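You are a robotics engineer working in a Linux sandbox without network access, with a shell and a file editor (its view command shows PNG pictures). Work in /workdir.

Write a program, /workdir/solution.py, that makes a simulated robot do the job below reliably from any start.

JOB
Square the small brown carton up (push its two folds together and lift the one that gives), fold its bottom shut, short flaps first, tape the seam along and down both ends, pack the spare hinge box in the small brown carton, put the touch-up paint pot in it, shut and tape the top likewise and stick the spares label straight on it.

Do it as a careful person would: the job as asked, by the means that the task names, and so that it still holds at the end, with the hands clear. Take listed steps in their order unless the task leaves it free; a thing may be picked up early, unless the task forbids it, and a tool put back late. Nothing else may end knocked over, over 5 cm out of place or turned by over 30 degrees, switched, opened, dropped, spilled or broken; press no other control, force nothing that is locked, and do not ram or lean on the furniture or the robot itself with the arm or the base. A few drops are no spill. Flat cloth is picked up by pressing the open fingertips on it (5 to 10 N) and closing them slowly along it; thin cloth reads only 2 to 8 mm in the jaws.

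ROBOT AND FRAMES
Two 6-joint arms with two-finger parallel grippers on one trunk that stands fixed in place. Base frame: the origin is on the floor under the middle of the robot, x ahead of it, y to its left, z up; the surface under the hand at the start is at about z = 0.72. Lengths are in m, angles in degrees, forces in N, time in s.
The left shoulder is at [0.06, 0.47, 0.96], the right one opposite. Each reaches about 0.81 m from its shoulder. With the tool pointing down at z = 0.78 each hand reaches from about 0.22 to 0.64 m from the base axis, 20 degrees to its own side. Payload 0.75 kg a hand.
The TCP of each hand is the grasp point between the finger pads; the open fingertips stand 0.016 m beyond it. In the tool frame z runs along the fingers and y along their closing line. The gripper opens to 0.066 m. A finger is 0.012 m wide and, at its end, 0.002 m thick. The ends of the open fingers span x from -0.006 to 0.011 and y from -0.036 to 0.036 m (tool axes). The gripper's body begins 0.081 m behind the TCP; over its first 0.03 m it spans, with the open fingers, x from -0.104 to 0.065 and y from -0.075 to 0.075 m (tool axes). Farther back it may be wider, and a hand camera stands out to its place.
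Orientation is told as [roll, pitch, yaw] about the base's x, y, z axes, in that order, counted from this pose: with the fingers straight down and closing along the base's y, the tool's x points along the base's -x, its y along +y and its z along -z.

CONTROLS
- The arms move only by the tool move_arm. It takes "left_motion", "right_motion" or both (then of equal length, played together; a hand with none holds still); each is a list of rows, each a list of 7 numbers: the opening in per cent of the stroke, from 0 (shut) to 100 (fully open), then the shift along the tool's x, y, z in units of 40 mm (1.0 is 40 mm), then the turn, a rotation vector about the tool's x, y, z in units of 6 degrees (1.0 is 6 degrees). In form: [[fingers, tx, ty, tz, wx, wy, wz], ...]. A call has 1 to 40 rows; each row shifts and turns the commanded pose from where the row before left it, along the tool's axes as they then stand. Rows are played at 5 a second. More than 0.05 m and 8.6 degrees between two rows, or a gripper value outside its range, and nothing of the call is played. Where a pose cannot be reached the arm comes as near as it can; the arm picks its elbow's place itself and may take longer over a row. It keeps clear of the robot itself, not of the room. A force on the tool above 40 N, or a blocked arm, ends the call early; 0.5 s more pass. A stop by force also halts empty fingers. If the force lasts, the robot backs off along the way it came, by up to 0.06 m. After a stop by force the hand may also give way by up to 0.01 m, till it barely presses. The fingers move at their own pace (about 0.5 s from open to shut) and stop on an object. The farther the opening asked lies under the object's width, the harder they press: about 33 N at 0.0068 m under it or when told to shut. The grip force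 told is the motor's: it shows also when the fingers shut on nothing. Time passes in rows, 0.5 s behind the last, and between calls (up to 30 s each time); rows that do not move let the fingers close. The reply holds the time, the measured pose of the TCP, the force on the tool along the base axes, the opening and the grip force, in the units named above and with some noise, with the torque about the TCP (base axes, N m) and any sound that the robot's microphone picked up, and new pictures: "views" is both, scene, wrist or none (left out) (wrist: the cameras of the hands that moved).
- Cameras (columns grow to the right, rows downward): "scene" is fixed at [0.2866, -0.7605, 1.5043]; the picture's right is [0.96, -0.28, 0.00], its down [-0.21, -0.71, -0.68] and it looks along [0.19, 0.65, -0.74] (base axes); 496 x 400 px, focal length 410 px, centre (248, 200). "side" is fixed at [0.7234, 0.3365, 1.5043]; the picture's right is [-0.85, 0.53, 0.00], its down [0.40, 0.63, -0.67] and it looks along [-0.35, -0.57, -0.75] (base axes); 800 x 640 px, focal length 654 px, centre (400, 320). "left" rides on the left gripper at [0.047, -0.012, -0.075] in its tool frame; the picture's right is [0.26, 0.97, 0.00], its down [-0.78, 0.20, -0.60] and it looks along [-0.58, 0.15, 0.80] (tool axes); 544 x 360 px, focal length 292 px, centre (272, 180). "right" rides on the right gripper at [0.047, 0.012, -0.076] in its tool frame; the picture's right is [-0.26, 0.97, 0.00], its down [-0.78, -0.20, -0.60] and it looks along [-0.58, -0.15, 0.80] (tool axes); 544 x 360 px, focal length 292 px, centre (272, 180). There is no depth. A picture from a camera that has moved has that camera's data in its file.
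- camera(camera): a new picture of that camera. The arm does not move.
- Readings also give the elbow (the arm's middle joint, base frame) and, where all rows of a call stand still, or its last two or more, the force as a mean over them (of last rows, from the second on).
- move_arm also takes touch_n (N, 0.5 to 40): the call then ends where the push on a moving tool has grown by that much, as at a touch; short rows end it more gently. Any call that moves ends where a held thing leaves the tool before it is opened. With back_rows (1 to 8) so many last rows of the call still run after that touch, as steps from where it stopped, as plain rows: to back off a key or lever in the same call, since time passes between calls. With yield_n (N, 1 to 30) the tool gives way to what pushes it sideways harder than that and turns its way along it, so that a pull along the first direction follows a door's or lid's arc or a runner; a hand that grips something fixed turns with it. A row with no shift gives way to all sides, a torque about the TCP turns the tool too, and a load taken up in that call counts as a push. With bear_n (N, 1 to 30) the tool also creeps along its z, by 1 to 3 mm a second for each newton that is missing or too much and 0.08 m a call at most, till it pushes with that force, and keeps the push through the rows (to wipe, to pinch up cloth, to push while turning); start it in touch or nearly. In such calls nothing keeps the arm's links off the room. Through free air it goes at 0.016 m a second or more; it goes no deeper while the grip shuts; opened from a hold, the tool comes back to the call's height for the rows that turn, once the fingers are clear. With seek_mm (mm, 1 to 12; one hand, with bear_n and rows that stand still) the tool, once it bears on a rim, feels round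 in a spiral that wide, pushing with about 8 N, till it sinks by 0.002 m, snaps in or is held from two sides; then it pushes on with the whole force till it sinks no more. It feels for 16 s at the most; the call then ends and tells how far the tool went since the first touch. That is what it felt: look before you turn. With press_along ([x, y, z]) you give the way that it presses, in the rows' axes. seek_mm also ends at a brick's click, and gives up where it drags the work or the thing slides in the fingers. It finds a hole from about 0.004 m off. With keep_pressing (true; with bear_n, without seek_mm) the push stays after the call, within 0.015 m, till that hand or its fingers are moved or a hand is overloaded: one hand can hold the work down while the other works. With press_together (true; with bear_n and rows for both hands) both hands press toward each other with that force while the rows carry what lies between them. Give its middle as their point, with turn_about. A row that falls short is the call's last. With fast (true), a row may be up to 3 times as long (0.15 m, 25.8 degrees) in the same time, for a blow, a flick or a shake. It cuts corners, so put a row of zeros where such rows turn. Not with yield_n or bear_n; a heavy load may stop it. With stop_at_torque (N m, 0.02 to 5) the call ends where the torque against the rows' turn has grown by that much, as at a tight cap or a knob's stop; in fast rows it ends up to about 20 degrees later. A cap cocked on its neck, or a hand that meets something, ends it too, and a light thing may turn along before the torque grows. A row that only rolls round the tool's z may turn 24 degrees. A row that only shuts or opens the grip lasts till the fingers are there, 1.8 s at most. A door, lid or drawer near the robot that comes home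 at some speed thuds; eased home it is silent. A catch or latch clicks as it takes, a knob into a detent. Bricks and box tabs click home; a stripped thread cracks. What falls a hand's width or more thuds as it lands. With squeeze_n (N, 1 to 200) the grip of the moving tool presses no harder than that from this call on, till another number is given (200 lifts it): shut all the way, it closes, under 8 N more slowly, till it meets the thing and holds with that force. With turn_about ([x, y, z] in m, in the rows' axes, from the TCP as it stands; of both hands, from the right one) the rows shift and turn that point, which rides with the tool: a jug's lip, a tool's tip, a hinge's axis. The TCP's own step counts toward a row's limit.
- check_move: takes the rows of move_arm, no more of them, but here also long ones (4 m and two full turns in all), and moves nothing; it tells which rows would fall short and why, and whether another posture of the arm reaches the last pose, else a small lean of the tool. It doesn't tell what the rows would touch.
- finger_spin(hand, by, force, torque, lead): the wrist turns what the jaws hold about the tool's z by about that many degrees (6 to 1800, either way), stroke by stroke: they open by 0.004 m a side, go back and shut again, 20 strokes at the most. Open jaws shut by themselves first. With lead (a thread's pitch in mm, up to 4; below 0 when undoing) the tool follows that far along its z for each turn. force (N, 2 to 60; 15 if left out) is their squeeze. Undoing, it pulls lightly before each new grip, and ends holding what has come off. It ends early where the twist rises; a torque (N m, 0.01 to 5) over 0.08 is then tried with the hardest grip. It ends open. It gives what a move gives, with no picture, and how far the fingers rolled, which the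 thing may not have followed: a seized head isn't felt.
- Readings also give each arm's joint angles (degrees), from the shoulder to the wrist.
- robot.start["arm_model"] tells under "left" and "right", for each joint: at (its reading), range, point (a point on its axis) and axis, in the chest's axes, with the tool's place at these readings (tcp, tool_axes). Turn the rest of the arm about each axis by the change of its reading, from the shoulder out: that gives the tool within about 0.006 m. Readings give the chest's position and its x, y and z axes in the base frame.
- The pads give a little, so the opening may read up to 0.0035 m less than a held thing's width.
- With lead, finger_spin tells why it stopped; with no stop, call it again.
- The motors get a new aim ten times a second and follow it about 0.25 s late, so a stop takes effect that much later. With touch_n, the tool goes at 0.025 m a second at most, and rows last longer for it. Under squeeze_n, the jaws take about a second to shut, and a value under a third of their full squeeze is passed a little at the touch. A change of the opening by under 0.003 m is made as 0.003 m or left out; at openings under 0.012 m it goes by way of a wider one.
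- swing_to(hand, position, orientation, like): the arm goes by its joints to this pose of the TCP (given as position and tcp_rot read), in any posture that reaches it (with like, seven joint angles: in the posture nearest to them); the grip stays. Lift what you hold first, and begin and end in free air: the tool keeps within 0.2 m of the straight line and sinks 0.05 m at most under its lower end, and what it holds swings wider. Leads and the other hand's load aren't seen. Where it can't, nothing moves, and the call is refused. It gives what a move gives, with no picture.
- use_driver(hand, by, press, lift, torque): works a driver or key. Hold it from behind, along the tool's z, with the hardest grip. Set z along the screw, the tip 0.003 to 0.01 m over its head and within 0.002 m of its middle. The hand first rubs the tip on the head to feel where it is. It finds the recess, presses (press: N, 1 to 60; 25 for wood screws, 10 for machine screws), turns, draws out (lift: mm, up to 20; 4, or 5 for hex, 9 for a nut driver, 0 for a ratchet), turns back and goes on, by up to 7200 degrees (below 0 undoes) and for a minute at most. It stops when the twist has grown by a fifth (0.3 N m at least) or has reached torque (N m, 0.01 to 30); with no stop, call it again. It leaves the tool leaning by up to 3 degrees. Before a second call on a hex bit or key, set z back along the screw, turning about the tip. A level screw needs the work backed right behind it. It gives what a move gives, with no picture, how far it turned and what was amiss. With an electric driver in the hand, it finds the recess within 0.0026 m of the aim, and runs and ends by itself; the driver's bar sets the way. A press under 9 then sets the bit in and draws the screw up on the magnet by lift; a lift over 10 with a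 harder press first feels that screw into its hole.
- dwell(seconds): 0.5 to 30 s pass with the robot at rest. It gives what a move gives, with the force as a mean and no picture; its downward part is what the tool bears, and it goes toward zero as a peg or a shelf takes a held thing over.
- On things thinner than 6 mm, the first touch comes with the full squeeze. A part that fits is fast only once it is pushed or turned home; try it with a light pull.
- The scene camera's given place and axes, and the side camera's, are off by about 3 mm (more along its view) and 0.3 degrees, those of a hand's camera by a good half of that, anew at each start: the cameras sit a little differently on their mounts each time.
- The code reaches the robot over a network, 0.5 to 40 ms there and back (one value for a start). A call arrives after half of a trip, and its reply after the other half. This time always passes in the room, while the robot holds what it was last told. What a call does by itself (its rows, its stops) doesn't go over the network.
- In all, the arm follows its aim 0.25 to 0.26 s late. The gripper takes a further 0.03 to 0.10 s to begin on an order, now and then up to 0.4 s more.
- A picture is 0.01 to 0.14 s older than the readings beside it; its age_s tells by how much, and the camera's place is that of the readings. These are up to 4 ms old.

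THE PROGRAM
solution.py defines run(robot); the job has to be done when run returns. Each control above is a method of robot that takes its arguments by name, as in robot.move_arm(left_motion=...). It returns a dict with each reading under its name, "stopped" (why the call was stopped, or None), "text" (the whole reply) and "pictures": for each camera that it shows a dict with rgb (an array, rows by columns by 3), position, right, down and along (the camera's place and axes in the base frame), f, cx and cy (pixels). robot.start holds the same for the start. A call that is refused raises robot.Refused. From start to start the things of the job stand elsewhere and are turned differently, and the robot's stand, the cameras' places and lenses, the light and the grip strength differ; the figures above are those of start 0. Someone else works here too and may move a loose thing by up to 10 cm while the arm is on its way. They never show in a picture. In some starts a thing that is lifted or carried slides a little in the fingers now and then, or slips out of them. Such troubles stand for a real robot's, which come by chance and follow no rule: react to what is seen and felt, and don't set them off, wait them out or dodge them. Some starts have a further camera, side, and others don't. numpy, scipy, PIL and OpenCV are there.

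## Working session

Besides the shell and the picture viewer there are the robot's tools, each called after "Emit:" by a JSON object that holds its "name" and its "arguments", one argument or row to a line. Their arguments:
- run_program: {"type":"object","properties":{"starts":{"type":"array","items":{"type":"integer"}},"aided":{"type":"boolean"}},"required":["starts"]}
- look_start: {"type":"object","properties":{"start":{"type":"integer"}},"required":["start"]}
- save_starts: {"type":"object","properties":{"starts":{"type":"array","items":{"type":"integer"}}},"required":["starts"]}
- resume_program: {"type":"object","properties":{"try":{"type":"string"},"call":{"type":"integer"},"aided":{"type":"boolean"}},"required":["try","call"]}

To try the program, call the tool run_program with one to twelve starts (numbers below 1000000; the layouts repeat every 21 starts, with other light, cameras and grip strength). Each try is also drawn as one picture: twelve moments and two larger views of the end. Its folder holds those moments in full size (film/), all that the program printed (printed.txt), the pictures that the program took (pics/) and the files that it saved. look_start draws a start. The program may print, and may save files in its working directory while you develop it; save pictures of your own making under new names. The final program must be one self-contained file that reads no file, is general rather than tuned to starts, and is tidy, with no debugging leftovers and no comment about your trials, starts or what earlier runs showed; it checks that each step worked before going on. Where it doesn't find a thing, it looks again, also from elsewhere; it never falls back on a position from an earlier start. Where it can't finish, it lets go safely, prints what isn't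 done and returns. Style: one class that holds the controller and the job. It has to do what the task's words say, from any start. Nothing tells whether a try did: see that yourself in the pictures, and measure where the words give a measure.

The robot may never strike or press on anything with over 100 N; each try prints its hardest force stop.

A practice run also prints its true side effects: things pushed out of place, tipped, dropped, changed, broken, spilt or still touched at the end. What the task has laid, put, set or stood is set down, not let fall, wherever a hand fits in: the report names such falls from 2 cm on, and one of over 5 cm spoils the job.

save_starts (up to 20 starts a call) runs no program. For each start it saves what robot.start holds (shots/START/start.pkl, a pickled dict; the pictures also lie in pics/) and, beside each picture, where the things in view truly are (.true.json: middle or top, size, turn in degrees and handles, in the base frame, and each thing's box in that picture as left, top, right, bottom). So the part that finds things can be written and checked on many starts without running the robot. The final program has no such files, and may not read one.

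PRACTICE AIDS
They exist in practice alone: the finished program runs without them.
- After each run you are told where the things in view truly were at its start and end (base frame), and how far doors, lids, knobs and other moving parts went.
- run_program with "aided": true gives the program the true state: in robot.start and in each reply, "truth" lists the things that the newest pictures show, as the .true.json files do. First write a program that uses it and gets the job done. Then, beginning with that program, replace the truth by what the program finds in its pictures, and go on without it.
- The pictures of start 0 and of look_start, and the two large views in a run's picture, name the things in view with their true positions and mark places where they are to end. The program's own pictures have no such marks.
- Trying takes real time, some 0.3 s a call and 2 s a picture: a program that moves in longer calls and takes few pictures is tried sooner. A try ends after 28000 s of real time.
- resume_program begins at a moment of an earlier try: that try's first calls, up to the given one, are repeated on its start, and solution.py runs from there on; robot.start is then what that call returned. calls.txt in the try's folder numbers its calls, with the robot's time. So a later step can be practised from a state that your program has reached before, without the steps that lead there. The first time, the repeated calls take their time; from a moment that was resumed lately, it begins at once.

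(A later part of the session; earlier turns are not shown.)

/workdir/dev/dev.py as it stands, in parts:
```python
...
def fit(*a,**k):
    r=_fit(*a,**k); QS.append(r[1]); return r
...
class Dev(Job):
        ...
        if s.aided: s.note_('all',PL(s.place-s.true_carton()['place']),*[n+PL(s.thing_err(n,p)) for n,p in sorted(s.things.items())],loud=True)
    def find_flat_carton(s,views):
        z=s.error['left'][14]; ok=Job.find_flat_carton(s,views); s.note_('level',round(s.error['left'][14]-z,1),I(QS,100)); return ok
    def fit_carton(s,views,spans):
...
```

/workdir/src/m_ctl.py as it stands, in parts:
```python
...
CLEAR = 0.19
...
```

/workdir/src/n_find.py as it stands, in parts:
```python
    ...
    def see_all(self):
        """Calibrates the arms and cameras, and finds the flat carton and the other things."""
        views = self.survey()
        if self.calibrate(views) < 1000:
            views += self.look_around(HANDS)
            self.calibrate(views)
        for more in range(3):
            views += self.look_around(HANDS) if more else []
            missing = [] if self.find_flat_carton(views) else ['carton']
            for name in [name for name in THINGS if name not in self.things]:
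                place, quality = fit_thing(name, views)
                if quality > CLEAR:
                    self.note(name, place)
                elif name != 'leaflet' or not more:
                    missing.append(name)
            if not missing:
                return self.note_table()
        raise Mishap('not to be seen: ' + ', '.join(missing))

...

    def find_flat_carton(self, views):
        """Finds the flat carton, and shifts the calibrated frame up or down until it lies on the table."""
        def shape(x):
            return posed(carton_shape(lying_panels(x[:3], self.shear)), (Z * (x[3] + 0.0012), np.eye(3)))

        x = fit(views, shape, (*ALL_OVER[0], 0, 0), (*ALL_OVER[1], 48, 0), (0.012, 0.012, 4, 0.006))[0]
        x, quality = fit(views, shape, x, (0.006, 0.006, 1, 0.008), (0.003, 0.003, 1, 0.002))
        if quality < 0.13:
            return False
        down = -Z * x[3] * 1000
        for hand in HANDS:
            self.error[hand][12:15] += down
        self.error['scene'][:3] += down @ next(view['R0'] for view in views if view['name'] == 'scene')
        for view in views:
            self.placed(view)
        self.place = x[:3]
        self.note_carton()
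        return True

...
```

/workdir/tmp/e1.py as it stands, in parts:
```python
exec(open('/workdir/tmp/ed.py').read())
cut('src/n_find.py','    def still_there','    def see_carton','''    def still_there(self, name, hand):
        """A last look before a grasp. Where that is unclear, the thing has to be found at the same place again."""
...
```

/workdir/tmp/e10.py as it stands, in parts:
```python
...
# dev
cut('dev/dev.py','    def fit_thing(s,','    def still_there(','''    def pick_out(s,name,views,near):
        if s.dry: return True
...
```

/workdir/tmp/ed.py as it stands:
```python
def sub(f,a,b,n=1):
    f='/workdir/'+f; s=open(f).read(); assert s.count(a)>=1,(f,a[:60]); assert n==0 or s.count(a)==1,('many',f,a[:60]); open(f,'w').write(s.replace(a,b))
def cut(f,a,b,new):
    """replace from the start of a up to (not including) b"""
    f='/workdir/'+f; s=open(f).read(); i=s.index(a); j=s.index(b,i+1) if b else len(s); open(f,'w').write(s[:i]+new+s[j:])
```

View /workdir/tmp/m.png

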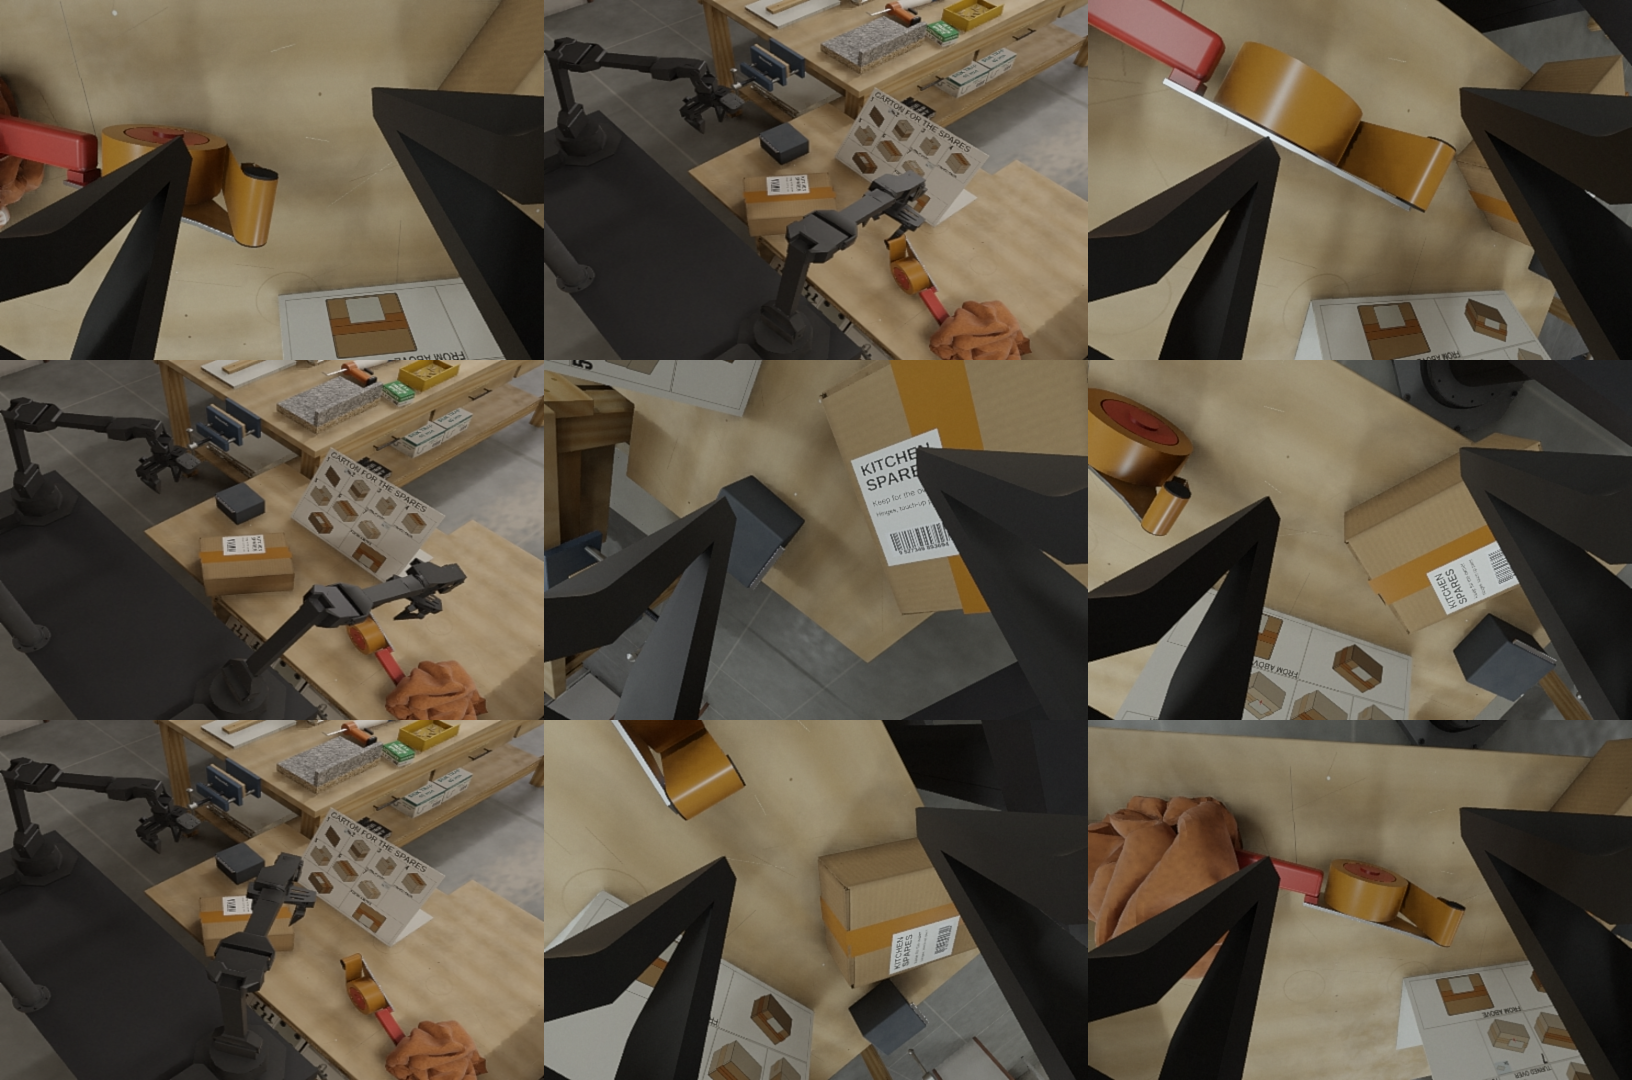

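```bash
cd /workdir && sed -n 1,440p src/m_ctl.py
```

```text
# ------------------------------------------------------------ the controller

# Spread of the unknowns: camera mount (mm, degrees), then the arm's errors as links() takes them.
ARM_SPREAD = vec(*[1.7] * 3, *[0.17] * 3, 1.2, 0.6, 0.8, 3, 2, 3, 3, 3, 2, 0.25, 0.25, 1.5, 1.5, 1.5)
ERROR_SPREAD = {'left': ARM_SPREAD, 'right': ARM_SPREAD, 'scene': vec(3, 3, 6, 0.3, 0.3, 0.3)}
# The soft joints (N m a degree) give way to a weight that the motors leave unborne (N, at a point on the tool),
# and come to rest some degrees short of their aim.
STIFFNESS = vec(1.3, 3.2, 3.2, 1.0, 1.0, 0.19)
UNBORNE = 6.0, -Z * 0.14
FRICTION = vec(0.03, 0.7, 0.48, 0.25, 0.2, 0.18)
SURVEY = {
    'left': [(63, 16, 94, -14, 58, 2), (64, 10, 81, -21, 83, -8), (22, 40, 45, 23, 110, -53),
             (29, -16, 104, 4, 72, -68), (-4, 1, 122, 79, 85, 6), (-2, 22, 83, 75, 94, 41),
             (53, 2, 106, 4, 30, 128), (52, 12, 98, 0, 72, 40)],
    'right': [(43, -15, 108, -2, 70, 91), (31, -16, 138, 48, 33, 27), (-25, 27, 75, 72, 105, 56),
              (-49, -15, 124, 61, 102, 10), (31, 47, 40, -5, 109, -29), (54, -3, 114, -55, 94, -40),
              (-17, -33, 121, 2, 68, -97), (0, -8, 112, 0, 78, -5)],
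}
# Where the hands' cameras look at the carton from: always, when a hand looks alone, and to see the carton's ends.
EYES = {'left': vec(-0.1, 0.26, 0.34), 'right': vec(-0.1, -0.26, 0.34)}
LONE_EYES = {'left': vec(0.13, 0.3, 0.27), 'right': vec(0.13, -0.24, 0.3)}
END_EYES = {'left': vec(-0.22, 0.16, 0.3), 'right': vec(0.22, -0.2, 0.3)}
PARK = vec(15, -25, 100, 0, 90, 0)
OPEN, SHUT = 100.0, 0.0
# How well a shape has to fit the pictures for the thing to count as seen.
CLEAR = 0.19
SLACK = {hand: np.zeros(3) for hand in HANDS}


class Mishap(Exception):
    """Something did not go as planned."""


class Unseen(Mishap):
    """A thing is nowhere to be seen."""


class Job:
    """Controller and job. Poses are true poses (p, R) in the base frame; the arms' errors are calibrated out."""

    def __init__(self, robot):
        self.robot = robot
        self.reply = robot.start
        self.error = {name: np.zeros(len(spread)) for name, spread in ERROR_SPREAD.items()}
        self.grip = {hand: OPEN for hand in HANDS}
        self.command, self.goal, self.trim, self.way, self.press = {}, {}, {}, {}, {}
        self.load = {hand: (0.0, np.zeros(3)) for hand in HANDS}
        self.carried = {hand: NOTHING for hand in HANDS}
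        self.point = {hand: Z * TIP for hand in HANDS}
        self.held = {hand: None for hand in HANDS}
        self.unsure = set()
        # The things: their places, their bulk, and the poses that set them down where they were taken from.
        self.things, self.blocks, self.way_back, self.doubted = {}, {}, {}, None
        self.lie, self.packed, self.spare_place = {name: name for name in THINGS}, set(), None
        self.gun_home, self.gun_astray, self.in_hand = None, False, inverse(GUN_GRASP)
        self.flip, self.label_laid, self.aside = 1, False, 0.0
        # The carton: flaps holds the folds of its upper ones; the right, near, left and far one.
        self.lying, self.place, self.shear, self.rim, self.flaps = True, np.zeros(3), 2.0, HIGH_RIM, np.zeros(4)
        self.taped, self.passes, self.views, self.doubts = False, 0, [], []
        for hand in HANDS:
            self.start_from_reading(hand)

    # ----- readings

    def call(self, control, **arguments):
        try:
            reply = getattr(self.robot, control)(**arguments)
        except self.robot.Refused as why:
            raise Mishap(why) from why
        if 'left_position' in reply:
            self.reply = reply
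        return reply

    def joints(self, hand):
        return np.delete(np.array(self.reply[hand + '_joint angles'], float), 2)

    def read_pose(self, hand):
        turn = Rotation.from_euler('xyz', self.reply[hand + '_tcp_rot'], degrees=True).as_matrix()
        return np.array(self.reply[hand + '_position'], float), turn @ DOWN

    def pose(self, hand):
        """Where the tool truly is."""
        return corrected(hand, self.joints(hand), self.error[hand][6:], *self.read_pose(hand))

    def aim(self, hand):
        """Where the tool was last sent."""
        return fk(hand, self.goal[hand], self.error[hand][6:])

    def opening(self, hand):
        return self.reply[hand + '_opening']

    def force(self, hand):
        return np.array(self.reply[hand + '_wrist_force'], float)

    def heard(self, sound):
        return sound in self.reply['text'].partition('heard:')[2].partition('\n')[0]

    def start_from_reading(self, hand):
        """Rows are steps from the last command, which after a stop is known only roughly."""
        self.unsure.add(hand)
        self.command[hand] = self.read_pose(hand)
        self.goal[hand] = self.joints(hand)
        self.trim[hand] = np.zeros(6)
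        self.way[hand] = np.zeros(6)
        self.press[hand] = np.zeros(3)

    def take_stop(self, hands):
        """Goes on from where a call has fallen short. Only a flap that leaves the fingers is no mishap."""
        why = self.reply['stopped'] or ''
        for hand in HANDS if why else hands:
            self.start_from_reading(hand)
        if 'left the tool' in why:
            hand = 'left' if 'left hand' in why else 'right' if 'right hand' in why else list(hands)[0]
            why = self.held[hand] and self.lose(hand)
        if why:
            raise Mishap(why)

    def lose(self, hand):
        """Notes that a thing has fallen from a hand, and puts that into words."""
        name = self.held[hand]
        if name in self.things:
            self.things[name] = vec(*placed_balls(self.pose(hand), self.carried[hand])[0, :2], self.things[name][2])
        self.release(hand)
        return f'the {name} has slipped out of the fingers'

    def release(self, hand):
        """Notes that a hand is empty again."""
        name, self.held[hand] = self.held[hand], None
        self.load[hand], self.carried[hand], self.point[hand] = (0.0, np.zeros(3)), NOTHING, Z * TIP
        if name in self.things:
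            self.note(name, self.things[name])

    def send(self, hand, q):
        """Gives a hand in free air its command as a whole pose, in the posture of the joint readings q."""
        way = np.clip(self.way[hand] + (q - self.goal[hand]) / 0.3, -1, 1)
        p, R = fk(hand, q + self.lead(hand, q, np.zeros(3)) + FRICTION * way)
        turn = Rotation.from_matrix(R @ DOWN).as_euler('xyz', degrees=True)
        try:
            reply = self.call('swing_to', hand=hand, position=p.tolist(), orientation=turn.tolist(),
                              like=np.insert(q, 2, 0).tolist())
        except Mishap:
            return False
        if reply['stopped'] or np.abs(self.joints(hand) - q).max() > 20:
            self.take_stop([hand])
            return False
        self.command[hand], self.goal[hand], self.way[hand] = (p, R), q, way
        self.unsure.discard(hand)
        return True

    # ----- motion

    def solve(self, hand, pose, near=None):
        q = ik(hand, pose[0], pose[1], self.goal[hand] if near is None else near, self.error[hand][6:])
        if q is None or joint_margin(q) < 1:
            raise Mishap(f'the {hand} hand cannot reach {np.round(pose[0], 2)}')
        return q

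    def stiffly(self, hand, pose):
        """Joint readings that take the fingertips to where they are at a pose, with the wrist's joints at rest.
        A nearly straight wrist would have to spin to keep the tool's bearing."""
        def miss(arm):
            p, R = fk(hand, vec(*arm, *self.goal[hand][3:]), self.error[hand][6:])
            return 1000 * (p - pose[0] + (R - pose[1])[:, 2] * TIP)
        return vec(*least_squares(miss, self.goal[hand][:3]).x, *self.goal[hand][3:])

    def follow(self, lines, near, speed):
        """Joint rows {hand: q} from near along straight lines {hand: (pose, pose)}, the hands in step; they end
        with None where a pose is out of reach. Rows get shorter where a nearly straight wrist has to spin."""
        full = 1 / max(self.steps(*line, speed) for line in lines.values())
        rows, done, step = [near], 0.0, full
        while done < 1 - 1e-6:
            share = min(done + step, 1)
            row = {hand: ik(hand, *between(*line, share), rows[-1][hand], self.error[hand][6:])
                   for hand, line in lines.items()}
            if any(q is None for q in row.values()):
                return rows[1:] + [None]
            if step > full / 7 and max(np.abs(q - rows[-1][hand]).max() for hand, q in row.items()) > 22:
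                step /= 2
            else:
                rows, done, step = rows + [row], share, min(2 * step, full)
        return rows[1:]

    def room(self, hand, q, poses):
        """How freely, in degrees, the joints go from q through these poses; below 1 where they cannot."""
        path = [q]
        for line in zip([fk(hand, q, self.error[hand][6:])] + poses, poses):
            rows = self.follow({hand: line}, {hand: path[-1]}, 1.0)
            if rows[-1] is None:
                return -99
            path += [row[hand] for row in rows]
        return min(min(joint_margin(q), 2 + abs(q[4]), 75 - np.abs(q - last).max())
                   for last, q in zip([q] + path, path))

    def posture(self, hand, poses):
        """Joint readings for the first pose, in a wrist posture that lasts through the others."""
        choices = [ik(hand, *poses[0], q, self.error[hand][6:]) for q in ik_all(hand, *poses[0])]
        choices = [(self.room(hand, q, poses[1:]), q) for q in choices if q is not None]
        if not choices or max(room for room, q in choices) < 1:
            raise Mishap(f'the {hand} hand cannot reach {np.round(poses[0][0], 2)}')
        return max(choices, key=lambda c: min(c[0], 15) - np.abs(c[1] - self.goal[hand]).max() / 30)[1]

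    def best_way(self, hand, ways, blocks, like):
        """Of some (merit, poses), the one that the arm follows most freely and clear of some blocks, in a posture
        near to like. Tells the joint readings at its start, too."""
        choices = []
        for merit, way in ways:
            gap = min(gap_to_blocks(balls_at(pose), blocks) for pose in way)
            for q in ik_all(hand, *way[0]):
                freedom = min(self.room(hand, q, way[1:]), 12) - np.abs(q - like)[3:].max() / 100
                space = 600 * min(gap, 0.01) + 200 * min(self.clearance(hand, q), 0.02)
                choices.append((merit + freedom + space, q, way))
        if not choices:
            raise Mishap(f'the {hand} hand cannot reach the work')
        _, q, way = max(choices, key=lambda choice: choice[0])
        return self.solve(hand, way[0], q), way

    @staticmethod
    def steps(a, b, speed):
        """How many rows the way from pose a to pose b takes; at speed 1 a row is 30 mm or 6.5 degrees."""
        return max(1, int(np.ceil(max(norm(b[0] - a[0]) / 0.03, angle_between(a[1], b[1]) / 6.5) / speed - 1e-3)))

    def by_joints(self, hand, q_from, q_to, speed=1.0):
        poses = [fk(hand, q_from + (q_to - q_from) * k / 8) for k in range(9)]
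        pace = max(max(norm(b[0] - a[0]) / 0.03, angle_between(a[1], b[1]) / 6.5) for a, b in zip(poses, poses[1:]))
        n = max(1, int(np.ceil(max(pace * 8, np.abs(q_to - q_from).max() / 10) / speed)))
        return [q_from + (q_to - q_from) * k / n for k in range(1, n + 1)]

    def by_lines(self, stops, speed=1.0):
        """Joint rows along straight lines through the poses of stops {hand: poses}, the hands in step."""
        rows, now = [{hand: self.goal[hand] for hand in stops}], {hand: self.aim(hand) for hand in stops}
        for leg in range(max(len(poses) for poses in stops.values())):
            to = {hand: poses[min(leg, len(poses) - 1)] for hand, poses in stops.items()}
            rows += self.follow({hand: (now[hand], to[hand]) for hand in stops}, rows[-1], speed)
            if rows[-1] is None or any(joint_margin(q) < 1 or np.abs(q - last[hand]).max() > 75
                                       for last, row in zip(rows, rows[1:]) for hand, q in row.items()):
                raise Mishap('a pose is out of reach')
            now = to
        return {hand: [row[hand] for row in rows[1:]] for hand in stops}

    def lead(self, hand, q, press):
        """How far the soft joints must be aimed ahead to bear their load and to press (N, tool axes)."""
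        torques = sum(joint_torques(hand, q, Z * weight, centre)
                      for weight, centre in (UNBORNE, self.load[hand]) if weight)
        if press.any():
            torques += joint_torques(hand, q, fk(hand, q)[1] @ press, self.point[hand])
        return torques / STIFFNESS + self.trim[hand]

    def pushing(self, hand, direction):
        """How hard a hand pushes in a direction: what it was told, less what its joints have spent by running past
        their goal. The joints with the least friction count most."""
        levers = joint_torques(hand, self.goal[hand], direction, self.point[hand])
        weights = levers / (STIFFNESS * (FRICTION + 0.05)) ** 2
        spent = STIFFNESS * (self.joints(hand) - self.goal[hand])
        return direction @ self.aim(hand)[1] @ self.press[hand] - weights @ spent / (weights @ levers)

    def play(self, rows, grip=None, press=None, rest=0, gradually=False, **options):
        """Plays joint rows {hand: [q]}, aiming ahead of sag and friction. Tells whether they all ran.

        press {hand: force in the tool's axes} is reached over the first rows and lasts till it is changed.
        grip {hand: per cent} is asked for at once, or gradually over the rows.
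        """
        before, grip_before = dict(self.press), dict(self.grip)
        self.grip.update(grip or {})
        self.press.update(press or {})
        count = max(len(qs) for qs in rows.values()) + rest
        motions, states = {}, {}
        for hand, qs in rows.items():
            (p0, R0), q0, way = self.command[hand], self.goal[hand], self.way[hand]
            motions[hand], states[hand] = [], []
            for k, q in enumerate(list(qs) + [qs[-1] if len(qs) else q0] * (count - len(qs))):
                way = np.clip(way + (q - q0) / 0.3, -1, 1)
                force = before[hand] + (self.press[hand] - before[hand]) * min(1, (k + 1) / min(count, 4))
                p, R = fk(hand, q + self.lead(hand, q, force) + FRICTION * way) if len(qs) else (p0, R0)
                shift, turn = R0.T @ (p - p0), np.degrees(log_rot(R0.T @ R))
                shift, turn = shift * min(1, 0.049 / (norm(shift) + 1e-9)), turn * min(1, 8.5 / (norm(turn) + 1e-9))
                fingers = np.interp(k + 1, [0, len(qs) if gradually else 1], [grip_before[hand], self.grip[hand]])
                motions[hand].append([float(fingers), *(shift / 0.04).tolist(), *(turn / 6).tolist()])
                p0, R0, q0 = p0 + R0 @ shift, R0 @ rotvec(np.radians(turn)), q
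                states[hand].append(((p0, R0), q0, way))
        for first in range(0, count, 40):
            last = min(first + 40, count) - 1
            for hand in rows:
                self.command[hand], self.goal[hand], self.way[hand] = states[hand][last]
            reply = self.call('move_arm', **{hand + '_motion': motions[hand][first:last + 1] for hand in rows},
                              **options)
            if reply['stopped'] or 'out of reach' in reply['text']:
                self.take_stop(rows)
                return False
        for hand in rows:
            if np.abs(self.goal[hand] - self.joints(hand)).max() > 20:  # the wrist has taken another posture
                self.goal[hand] = self.solve(hand, self.aim(hand), self.joints(hand))
        return True

    def move(self, speed=1.0, left=None, right=None, push=None, **options):
        """Moves one hand or both along straight lines; each is given a pose or a list of poses.

        push {hand: force in the base's axes} is what the hands press with from now on.
        Where a flap slips off a finger and so stops the call, they go on from the nearest pose.
        """
        stops = {hand: way if isinstance(way, list) else [way]
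                 for hand, way in zip(HANDS, (left, right)) if way is not None}
        for hand in push or {}:
            stops.setdefault(hand, [self.aim(hand)])
        press = {hand: stops[hand][-1][1].T @ force for hand, force in (push or {}).items()}
        for _ in range(4):
            if self.play(self.by_lines(stops, speed), press=press, **options) or not self.reply['stopped']:
                break
            leader = max(stops, key=lambda hand: len(stops[hand]))
            passed = np.argmin([norm(p - self.pose(leader)[0]) for p, R in stops[leader]])
            stops = {hand: poses[min(passed, len(poses) - 1):] for hand, poses in stops.items()}

    def stay(self, **push):
        """Hands in touch stay where they have got to, and press with just the given force."""
        for hand in push:
            self.goal[hand], self.way[hand], self.trim[hand] = self.joints(hand), np.zeros(6), np.zeros(6)
        self.move(push=push, rest=1)

    def shift(self, hand, step, speed=1.0, **options):
        p, R = self.aim(hand)
        self.move(speed, **{hand: (p + step, R)}, **options)

    def swing(self, left=None, right=None, speed=1.0, **options):
        """Moves one hand or both by their joints, in free air: to joint readings, to a pose,
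        or to the first of a list of poses that are to follow."""
        rows = {}
        for hand, to in zip(HANDS, (left, right)):
            if to is not None:
                self.trim[hand] = np.zeros(6)
                q = to if isinstance(to, np.ndarray) else self.posture(hand, to if isinstance(to, list) else [to])
                rows[hand] = self.by_joints(hand, self.goal[hand], q, speed)
        return self.play(rows, **options)

    def balls(self, hand, q):
        return arm_balls(hand, q, self.error[hand][6:], np.vstack([hand_balls(0.066), self.carried[hand]]))

    def obstacles(self, *but):
        return [one for name, blocks in self.blocks.items() if name not in but for one in blocks]

    def clearance(self, hand, q, other=None):
        """The least gap between this arm at joint readings q and the room, the things and the other arm."""
        other_hand = HANDS[hand == 'left']
        balls = self.balls(hand, q)
        return min(gap_to_blocks(balls, FIXTURES + self.obstacles()),
                   gap_between(balls, self.balls(other_hand, self.goal[other_hand] if other is None else other)))

    def twist(self, hand, q):
        """The torque of a load about the closing line. Only above zero does the gripper's body stop it from turning."""
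        weight, centre = self.load[hand]
        return weight * np.cross(centre, fk(hand, q)[1][2])[1]

    def route(self, hand, q_to):
        """Joint readings by way of which the arm gets to q_to with room to spare; or None."""
        q_from = self.goal[hand]
        ends = [(q, self.clearance(hand, q)) for q in (q_from, q_to)]
        least_twist = min(self.twist(hand, q_from), self.twist(hand, q_to), 0) - 0.06

        def free(a, b):
            n = int(np.abs(b - a).max() / 4) + 2
            for k in sorted(range(1, n), key=lambda k: k % 4):
                q = a + (b - a) * k / n
                need = min([0.03] + [gap - 0.004 + 0.001 * np.abs(q - end).max() for end, gap in ends])
                if self.clearance(hand, q) < need or self.twist(hand, q) < least_twist:
                    return False
            return True

        def raised(q, by):
            return np.clip(q + vec(-0.4 * by * np.sign(q[0]), -by, 0, 0, 0, 0), JOINT_LOW + 2, JOINT_HIGH - 2)

        detours = [[]] + [[raised((q_from + q_to) / 2, by)] for by in (10, 20, 35)]
        detours += [[raised(q_from, by), raised(q_to, by)] for by in (10, 20, 35, 50)]
        detours += [[vec(*PARK[:3], *q_from[3:]), vec(*PARK[:3], *q_to[3:])],
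                    [raised(q_from, 20), vec(*PARK[:3], *q_from[3:]), vec(*PARK[:3], *q_to[3:]), raised(q_to, 20)]]
        random = np.random.default_rng(0)
        detours += [[raised(q + random.normal(size=6) * vec(12, 8, 15, 25, 25, 25), 20) for q in (q_from, q_to)]
                    for _ in range(150)]
        for way in detours:
            stops = [q_from]
            for q in way + [q_to]:
                a = stops[-1]
                if a[4] * q[4] < 0:  # the wrist passes its straight posture with the other joints at rest
                    middle = a + (q - a) * a[4] / (a[4] - q[4])
                    stops += [middle + vec(0, 0, 0, 0, bend * np.sign(a[4]), 0) for bend in (14, -18)]
                stops.append(q)
            if all(free(a, b) for a, b in zip(stops, stops[1:])):
                return stops
        return None

    def take_route(self, hand, stops, speed, **options):
        """Goes through the joint readings of a route. Tells whether the arm got to its end."""
        rows = []
        for a, b in zip(stops, stops[1:]):
            if a[4] * b[4] > 0:
                rows += self.by_joints(hand, a, b, speed)
            elif self.play({hand: rows or [a]}, **options):
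                self.send(hand, b)
                rows = list(np.linspace(self.goal[hand], b, 5)[1:])
            else:
                return False
        return self.play({hand: rows}, **options) and np.abs(self.goal[hand] - stops[-1]).max() < 1

    def travel(self, left=None, right=None, speed=1.2, grip=None, **options):
        """Like swing, but round whatever is in the way; one arm after the other."""
        targets = {hand: to if isinstance(to, np.ndarray) else self.posture(hand, to if isinstance(to, list) else [to])
                   for hand, to in zip(HANDS, (left, right)) if to is not None}
        for hand in sorted(targets, key=lambda hand: -self.clearance(hand, targets[hand])):
            fingers = {hand: (grip or {}).get(hand, self.grip[hand])}
            for _ in range(3):
                self.trim[hand] = np.zeros(6)
                stops = self.route(hand, targets[hand])
                if stops is None:
                    raise Mishap(f'the {hand} arm finds no free way')
                if self.take_route(hand, stops, speed, grip=fingers, **options):
                    break
            else:
                raise Mishap(f'the {hand} arm does not get to its place')
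            if hand in self.unsure:
                self.send(hand, targets[hand])

    def settle(self, *hands, within=0.0015):
        """Makes up for what the soft joints lag behind their goal. For use in free air."""
        for _ in range(3):
            off = [hand for hand in hands if norm(self.pose(hand)[0] - self.aim(hand)[0]) > within
                   or angle_between(self.pose(hand)[1], self.aim(hand)[1]) > 1.0]
            if not off:
                break
            for hand in off:
                lag = np.clip(self.goal[hand] - self.joints(hand), -2, 2)
                lag[np.abs(lag) < 0.08] = 0
                self.trim[hand] = np.clip(self.trim[hand] + 0.9 * lag, -2, 2)
                self.way[hand] = np.clip(self.way[hand] + lag / 0.3, -1, 1)
            self.play({hand: [self.goal[hand]] for hand in off}, rest=1)

    def fingers(self, left=None, right=None, **options):
        grip = {hand: value for hand, value in zip(HANDS, (left, right)) if value is not None}
        self.play({hand: [] for hand in grip}, grip=grip, rest=3, **options)

    def let_go(self, *hands):
        self.fingers(**{hand: OPEN for hand in hands})
        self.move(0.7, **{hand: backed(self.aim(hand), 0.06) for hand in hands})
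```

```bash
cd /workdir && sed -n 1,110p src/s_pack.py; sort tmp/fc0.txt tmp/fc1.txt | cut -c1-110 | awk '{print}' | tail -75
```

```text
    # ----- packing

    def carton_sides(self):
        """All that lies beyond the open carton's walls and flaps, up to their height, as blocks."""
        height = self.height()
        return [block(at(self.place, x * (LONG / 2 + 0.2), y * (SHORT / 2 + 0.2), height / 2),
                      (0.4, 0.4, height), self.place[2]) for x, y in ((1, 0), (-1, 0), (0, 1), (0, -1))]

    def grasp_height(self, name):
        top = SIZES[self.lie[name]][2]
        return {'pot': top - 0.006, 'pot on its side': top / 2 + 0.003}.get(self.lie[name], top - 0.003)

    def grasp(self, name, ways, like):
        """Takes the box or the pot by the best of some ways, whose middle pose is the grasp. Tells that pose."""
        inside = self.is_inside(self.things[name])
        blocks = self.carton_sides() if inside else self.obstacles(name)
        q, way = self.best_way('right', ways, FIXTURES + blocks, like)
        middle = len(way) // 2
        self.travel(right=q, grip=dict(right=OPEN))
        self.move(0.5, right=way[1:middle] + [between(way[middle - 1], way[middle], 0.6)], rest=2)
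        if not inside and not self.still_there(name, 'right'):
            raise Mishap(f'the {name} has been moved')
        self.move(0.4, right=way[middle])
        if self.pose('right')[0][2] > way[middle][0][2] + 0.009:
            raise Mishap('the fingers have come down on something')
        self.settle('right')
        self.fingers(right=SHUT, squeeze_n=15)
        if abs(self.opening('right') - SIZES[self.lie[name]][1] + 0.001) > 0.005:
            raise Mishap(f'the fingers have missed the {name}')
        self.held['right'], self.way_back[name] = name, way[middle:][::-1]
        self.carried['right'] = np.array([(0, 0, 0.02, 0.055)])
        del self.blocks[name]
        self.move(0.6, right=way[middle + 1:])
        return way[middle]

    def set_right(self, name):
        """Takes a thing that has fallen into the carton or on its side, and sets it down in the open. The pot is
        stood up if the hand can lean far enough toward its lid."""
        place, inside, lying = self.things[name], self.is_inside(self.things[name]), self.lie[name] == 'pot on its side'
        (a, b), ways = axes(self.place if self.lie[name] == 'pot' else place), []
        point = at(place, height=self.grasp_height(name) + 0.006 * inside)
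        inward = (at(self.place) - at(place)) * inside
        sides = (a, -a, b, -b) if self.lie[name] == 'pot' else (a, -a)
        for toward, tilt in itertools.product(sides, (-45, -35, 0, 12, 24, 35, 45)):
            R = leaning(toward, tilt)
            down = [(point + inward * share + Z * up, R) for share, up in ((0.6, 0.2 if inside else 0.1), (0, 0.08))]
            ways.append((6 * (lying and R[:, 2] @ a < -0.5), down + [(point, R)] + down[::-1]))
        R = self.grasp(name, ways, self.goal['right'])[1]
        rise = 90 if lying and R[:, 2] @ a < -0.5 else 0
        spot = self.roomiest(self.spare_place, lambda p: [np.array([(*at(p, height=0.03), 0.06)])],
                             (-0.03, 0, 0.03), (0, 0.03, 0.06), (0,))
        point = at(spot, height=0.03 if rise else self.grasp_height(name) + 0.001)
        ways = [(0, [(point + Z * up, rot(Z, turn) @ rot(b, -rise) @ R) for up in (0.08, 0)])
                for turn in range(0, 360, 30)]
        self.way_back[name] = self.best_way('right', ways, FIXTURES + self.obstacles(), self.goal['right'])[1]
        self.things[name] = spot
        self.put_back('right')

    def pack(self, name):
        """Sets the box down on the right of the carton's floor, or the pot on the left: there the short
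        flaps pass them."""
        for _ in range(0 if name in self.packed else 4):
            place = self.find(name, 'right')
            if not self.is_inside(place) and self.lie[name] != 'pot on its side':
                self.put_in(name, place)
                break
            self.set_right(name)
        if name not in self.packed:
            raise Mishap(f'the {name} cannot be set right')
        if not self.shows_inside(name, CLEAR):
            self.doubts.append(f'the {name} does not show in the carton')
        self.blocks.pop(name, None)
        self.see_carton(*HANDS)

    def put_in(self, name, place):
        side, height = -1 if name == 'box' else 1, self.grasp_height(name)
        steps = (zip((0.005, 0.015, 0.036, 0.038), (10, 17, 28, 28)) if name == 'box'
                 else zip((0.015, 0.02, 0.042, 0.044), (28,) * 4))
        way_in = [(at(self.place, 0, side * across, height + up), leaning(-axes(self.place)[1] * side, tilt))
                  for (across, tilt), up in zip(steps, (0.22, 0.165, 0.09, 0.006))]
        headings = (place[2], place[2] + 180) if name == 'box' else (90, -90, 45, 135, -45, -135, 180)
        ways = []
        for toward, (tilt, above) in itertools.product(headings, ((28, 28), (23, 15), (33, 45))):
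            grasp, over = ((at(place, height=height + up), leaning(rot(Z, toward) @ X, lean))
                           for up, lean in ((0, tilt), (0.1, above)))
            ways.append((-abs(tilt - 28) / 2, [backed(shifted((grasp[0], over[1]), Z * 0.02), 0.08), grasp, over]))
        self.grasp(name, ways, self.posture('right', way_in))
        self.travel(right=way_in, speed=0.8)
        self.settle('right')
        self.move(0.4, right=way_in[1:])
        if self.opening('right') < 0.035:
            raise Mishap(self.lose('right'))
        self.release('right')
        self.packed.add(name)
        del self.blocks[name]
        self.fingers(right=OPEN, squeeze_n=200)
        self.move(0.6, right=way_in[2::-1])

    # ----- the label

    @staticmethod
    def nipping(point, along, tilt, flip):
        """The left fingers, one above the other, on the end of a label that runs off along a direction.
        flip, 1 or -1, tells which of them is the upper one."""
        return fingertip(point, frame(along * cosd(tilt) - Z * sind(tilt), x=np.cross(Z, along) * flip))

    def take_label(self):
        """Peels the label off its feeder by the end that stands out."""
        place, choices = self.find('feeder', 'left'), []
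091_start16 17 0.27 [-3. -4.  0.] z0.2 q0.28 | [-3. -4.  0.] z0.0 q0.28 22.4 4.7
091_start604 17 0.28 [-3. -4.  0.] z-0.1 q0.28 | [-3. -4.  0.] z0.2 q0.28 21.7 4.7
091_start626 17 0.26 [2. 1. 0.] z4.0 q0.27 | [2. 1. 0.] z4.0 q0.27 21.3 5.1
091_start648 17 0.26 [-0. -1.  0.] z1.8 q0.27 | [-0. -1.  0.] z1.8 q0.27 21.6 4.8
091_start670 17 0.25 [-1. -2.  0.] z2.7 q0.26 | [-1. -2.  0.] z3.0 q0.26 21.4 7.5
091_start692 17 0.25 [0. 0. 0.] z3.6 q0.26 | [ 0. -0.  0.] z3.0 q0.26 19.8 5.4
093_start1008 17 0.28 [ 1. -2. -0.] z2.3 q0.29 | [ 1. -1. -0.] z2.8 q0.29 19.8 5.4
093_start1009 17 0.26 [-0.  2.  0.] z2.7 q0.27 | [-0.  2.  0.] z2.8 q0.27 21.8 5.0
093_start1010 17 0.28 [ 2. -1. -0.] z2.9 q0.29 | [ 3. -1.  0.] z2.8 q0.28 20.2 4.7
094_start1014 17 0.29 [ 1. -5. -0.] z3.0 q0.29 | [ 1. -5. -0.] z2.6 q0.29 22.0 4.7
094_start1015 17 0.26 [ 0. -3. -0.] z0.2 q0.26 | [ 0. -2. -0.] z0.8 q0.26 19.5 6.7
094_start1016 17 0.24 [5. 3. 1.] z1.6 q0.24 | [5. 3. 1.] z1.5 q0.24 18.7 4.7
094_start1017 17 0.28 [ 1. -2.  0.] z1.8 q0.29 | [ 1. -2.  0.] z1.8 q0.29 17.1 8.4
094_start1018 17 0.29 [-4. -2.  0.] z0.9 q0.30 | [-4. -2.  0.] z1.5 q0.30 17.4 5.0
094_start1019 17 0.29 [1. 3. 0.] z0.7 q0.30 | [1. 3. 0.] z1.0 q0.30 18.7 7.2
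094_start1020 17 0.28 [-0.  1.  1.] z0.8 q0.28 | [-0.  1.  1.] z0.8 q0.28 22.4 5.1
094_start1021 17 0.29 [ 1. -2.  0.] z2.8 q0.30 | [ 2. -1. -0.] z3.3 q0.30 17.5 8.3
094_start1022 17 0.26 [2. 1. 0.] z3.8 q0.27 | [ 2. -0.  0.] z2.5 q0.27 18.5 4.4
094_start1023 17 0.30 [ 2. -2. -0.] z0.2 q0.30 | [ 2. -2. -0.] z1.2 q0.30 20.3 7.0
095_start1024 17 0.28 [-4. -3.  0.] z0.8 q0.29 | [-4. -3.  0.] z0.8 q0.29 15.4 6.9
095_start1025 17 0.23 [0. 1. 0.] z4.2 q0.23 | [0. 1. 0.] z4.6 q0.23 17.7 7.8
095_start1026 17 0.27 [-1. -3.  0.] z1.4 q0.28 | [-1. -2.  0.] z1.4 q0.28 18.7 7.8
095_start1027 17 0.26 [0. 1. 0.] z1.2 q0.26 | [0. 1. 0.] z1.5 q0.26 19.1 7.3
095_start1028 17 0.27 [-1. -1.  0.] z2.8 q0.28 | [-1. -1.  0.] z3.0 q0.28 19.4 7.0
095_start2016 17 0.25 [ 3. -1. -0.] z5.7 q0.26 | [ 3. -1. -0.] z5.2 q0.26 23.3 4.8
095_start2017 17 0.25 [ 1.  1. -0.] z1.4 q0.25 | [1. 1. 0.] z1.8 q0.25 15.5 5.1
095_start2018 17 0.29 [ 2. -0. -0.] z3.4 q0.29 | [ 2. -0. -0.] z3.4 q0.29 22.3 4.6
097_start2998 17 0.29 [-3. -3.  0.] z0.8 q0.30 | [-3. -3.  0.] z0.8 q0.30 21.3 5.5
097_start2999 17 0.27 [1. 1. 0.] z5.2 q0.27 | [1. 1. 0.] z5.2 q0.27 18.1 5.4
097_start3000 17 0.24 [-3. -1.  0.] z3.1 q0.25 | [-3. -1.  0.] z2.2 q0.25 21.1 4.7
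097_start3001 17 0.26 [-0. -1.  0.] z1.8 q0.26 | [-0. -1.  0.] z1.8 q0.26 19.8 6.0
097_start3002 17 0.27 [-1. -1.  0.] z2.1 q0.28 | [-1. -1.  0.] z2.0 q0.28 20.4 7.1
097_start3003 17 0.24 [ 3.  0. -0.] z3.2 q0.25 | [ 2.  0. -0.] z3.5 q0.25 19.5 5.0
097_start3004 17 0.26 [1. 0. 0.] z1.0 q0.26 | [1. 1. 0.] z1.5 q0.25 20.5 6.8
097_start3005 17 0.29 [ 3. -0. -0.] z2.6 q0.30 | [ 2. -0.  0.] z2.9 q0.30 19.9 4.4
099_start50005 17 0.29 [-1. -1.  0.] z2.0 q0.29 | [-1. -2.  0.] z2.8 q0.29 19.0 6.3
100_start1015 17 0.26 [ 0. -3. -0.] z0.3 q0.27 | [ 0. -2. -0.] z0.5 q0.27 19.3 4.6
100_start1018 17 0.29 [-3. -2.  0.] z1.7 q0.30 | [-3. -2.  0.] z1.5 q0.29 18.7 6.0
100_start1026 17 0.27 [-2. -2.  0.] z1.7 q0.28 | [-2. -2.  0.] z1.7 q0.27 15.7 5.9
100_start3003 17 0.25 [ 2.  3. -0.] z4.1 q0.25 | [ 2.  3. -0.] z4.8 q0.25 14.3 6.3
100_start50005 17 0.29 [-1. -1.  0.] z2.8 q0.29 | [-1. -2.  0.] z2.8 q0.29 14.3 7.1
101_start60016 17 0.26 [ 0. -1.  0.] z2.3 q0.27 | [ 0. -1.  0.] z1.8 q0.27 18.6 7.0
101_start60017 17 0.27 [ 1. -0.  0.] z1.1 q0.28 | [ 1. -1.  0.] z1.2 q0.28 18.2 7.7
101_start60018 17 0.24 [ 3. -2. -0.] z2.8 q0.24 | [ 3. -1. -0.] z2.8 q0.24 16.6 6.4
101_start60019 17 0.28 [1. 1. 0.] z2.5 q0.28 | [1. 1. 0.] z2.5 q0.28 17.4 7.0
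101_start60020 17 0.27 [ 2. -2.  0.] z1.8 q0.28 | [ 2. -2.  0.] z1.8 q0.28 20.6 6.8
101_start60021 17 0.26 [ 2. -3.  0.] z1.1 q0.26 | [ 2. -3.  0.] z1.1 q0.26 19.6 5.7
101_start60022 17 0.30 [ 1. -1.  0.] z1.8 q0.30 | [ 1. -1.  0.] z2.3 q0.30 20.0 5.2
101_start60023 17 0.24 [ 2. -1.  0.] z0.8 q0.24 | [ 2. -1.  0.] z1.2 q0.24 17.6 5.9
101_start60024 17 0.26 [ 0. -5. -0.] z2.3 q0.27 | [ 0. -5. -0.] z2.3 q0.27 17.7 5.9
101_start60025 17 0.28 [ 1. -4. -0.] z0.3 q0.28 | [ 1. -4. -0.] z0.0 q0.28 17.0 7.3
101_start60026 17 0.26 [5. 3. 1.] z0.5 q0.26 | [5. 3. 1.] z0.5 q0.26 17.8 7.0
101_start60027 17 0.27 [ 1. -2.  0.] z2.3 q0.27 | [ 1. -3.  0.] z2.8 q0.27 14.9 7.5
103_start70028 17 0.26 [ 1. -2.  0.] z1.8 q0.27 | [ 1. -2.  0.] z1.8 q0.27 18.5 6.5
103_start70029 17 0.29 [ 2. -2.  0.] z0.2 q0.30 | [ 2. -2.  0.] z0.2 q0.30 18.6 7.0
103_start70030 17 0.16 [ 63. -11.  -1.] z-0.5 q0.16 | [-5. -4.  0.] z1.8 q0.29 16.2 7.9
103_start70031 17 0.23 [2. 2. 0.] z3.8 q0.24 | [2. 2. 0.] z3.5 q0.24 18.5 7.3
103_start70032 17 0.27 [-1. -1.  0.] z4.0 q0.27 | [-1. -1.  0.] z4.0 q0.27 19.3 7.6
103_start70034 17 0.27 [-1.  0.  0.] z2.6 q0.28 | [-1.  1.  0.] z3.0 q0.28 18.0 7.8
103_start70036 17 0.27 [ 1.  4. -0.] z2.8 q0.27 | [ 1.  3. -0.] z3.2 q0.27 15.7 6.6
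```

```bash
cd /workdir && cat > tmp/e.py <<'E'
exec(open('/workdir/tmp/ed.py').read())
sub('src/n_find.py',"""        x, quality = fit(views, shape, x, (0.006, 0.006, 1, 0.008), (0.003, 0.003, 1, 0.002))
        if quality < 0.13:
""","""        x = fit(views, shape, x, (0.12, 0.12, 4, 0.006), (0.006, 0.006, 2, 0.006))[0]
        x, quality = fit(views, shape, x, (0.006, 0.006, 1, 0.008), (0.003, 0.003, 1, 0.002))
        if quality < least:
""")
sub('src/n_find.py',"def find_flat_carton(self, views):","def find_flat_carton(self, views, least):")
sub('src/n_find.py',"self.find_flat_carton(views) else","self.find_flat_carton(views, 0.14 if more else CLEAR) else")
sub('dev/dev.py',"def find_flat_carton(s,views):","def find_flat_carton(s,views,least):")
sub('dev/dev.py',"Job.find_flat_carton(s,views)","Job.find_flat_carton(s,views,least)")
E
python3 tmp/e.py; cat tmp/fc0.txt tmp/fc1.txt | sort | tail -4; cat src/a_geom.py | sed -n 1,75p; sed -n 440,466p src/m_ctl.py; cat dev/e62.py
```

```text
103_start70031 17 0.23 [2. 2. 0.] z3.8 q0.24 | [2. 2. 0.] z3.5 q0.24 18.5 7.3
103_start70032 17 0.27 [-1. -1.  0.] z4.0 q0.27 | [-1. -1.  0.] z4.0 q0.27 19.3 7.6
103_start70034 17 0.27 [-1.  0.  0.] z2.6 q0.28 | [-1.  1.  0.] z3.0 q0.28 18.0 7.8
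103_start70036 17 0.27 [ 1.  4. -0.] z2.8 q0.27 | [ 1.  3. -0.] z3.2 q0.27 15.7 6.6
"""Make up, pack, tape and label the small brown carton with two arms."""
import itertools
from contextlib import suppress

import cv2
import numpy as np
from scipy.optimize import least_squares
from scipy.spatial.transform import Rotation

HANDS = ('left', 'right')
X, Y, Z = np.eye(3)
TABLE = 0.72


# ---------------------------------------------------------------- geometry

def vec(*a):
    return np.array(a, float)


def norm(v):
    return float(np.linalg.norm(v))


def unit(v):
    v = np.asarray(v, float)
    return v / np.linalg.norm(v)


def cosd(a):
    return np.cos(np.radians(a))


def sind(a):
    return np.sin(np.radians(a))


def wrap(a, period=360.0):
    return (a + period / 2) % period - period / 2


def heading(v):
    return float(np.degrees(np.arctan2(v[1], v[0])))


def rotvec(v):
    """Rotation matrix of a rotation vector in radians."""
    return cv2.Rodrigues(np.asarray(v, float))[0]


def rot(axis, degrees):
    return rotvec(axis * (np.radians(degrees) / norm(axis)))


def log_rot(R):
    return Rotation.from_matrix(R).as_rotvec()


def angle_between(Ra, Rb):
    return float(np.degrees(np.arccos(np.clip((np.sum(Ra * Rb) - 1) / 2, -1, 1))))


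def between(a, b, share):
    """The pose at a share of the straight way from pose a to pose b."""
    return a[0] + (b[0] - a[0]) * share, a[1] @ rotvec(log_rot(a[1].T @ b[1]) * share)


def frame(z, x=None, y=None):
    """Axes with the given z, and x or y as near to the given direction as can be."""
    z = unit(z)
    if y is None:
        x = unit(np.asarray(x, float) - z * np.dot(x, z))
        return np.column_stack([x, np.cross(z, x), z])
    y = unit(np.asarray(y, float) - z * np.dot(y, z))
    return np.column_stack([np.cross(y, z), y, z])

    def withdraw(self, *hands):
        """Takes hands up and out of the way."""
        self.travel(**{hand: vec(*PARK[:3], *self.goal[hand][3:]) for hand in hands})

    # ----- cameras

    def placed(self, view):
        view['p'], view['R'] = camera_pose(view, self.error[view['name']])
        return view

    def look(self, name):
        picture = self.call('camera', camera=name)['pictures'][name]
        readings = (self.joints(name), self.opening(name)) if name in HANDS else ()
        return self.placed(make_view(name, picture, *readings))

    def survey(self):
        """Pictures of the table from many postures of both arms."""
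        views = []
        for k, (left, right) in enumerate(zip(SURVEY['left'], SURVEY['right'])):
            self.swing(vec(*left), vec(*right), speed=1.2, rest=2)
            views += [self.look(hand) for hand in HANDS]
            if k == 3:
                views.append(self.look('scene'))
        return views

    def calibrate(self, views):
def experiment(c):
    first=[1]
    def step():
        if first: first.pop(); c.tape_along(); c.tape_near_end(); c.put_back('right')
        c.shut_and_tape()
    c.persist(step); c.persist(c.turn_over)
```

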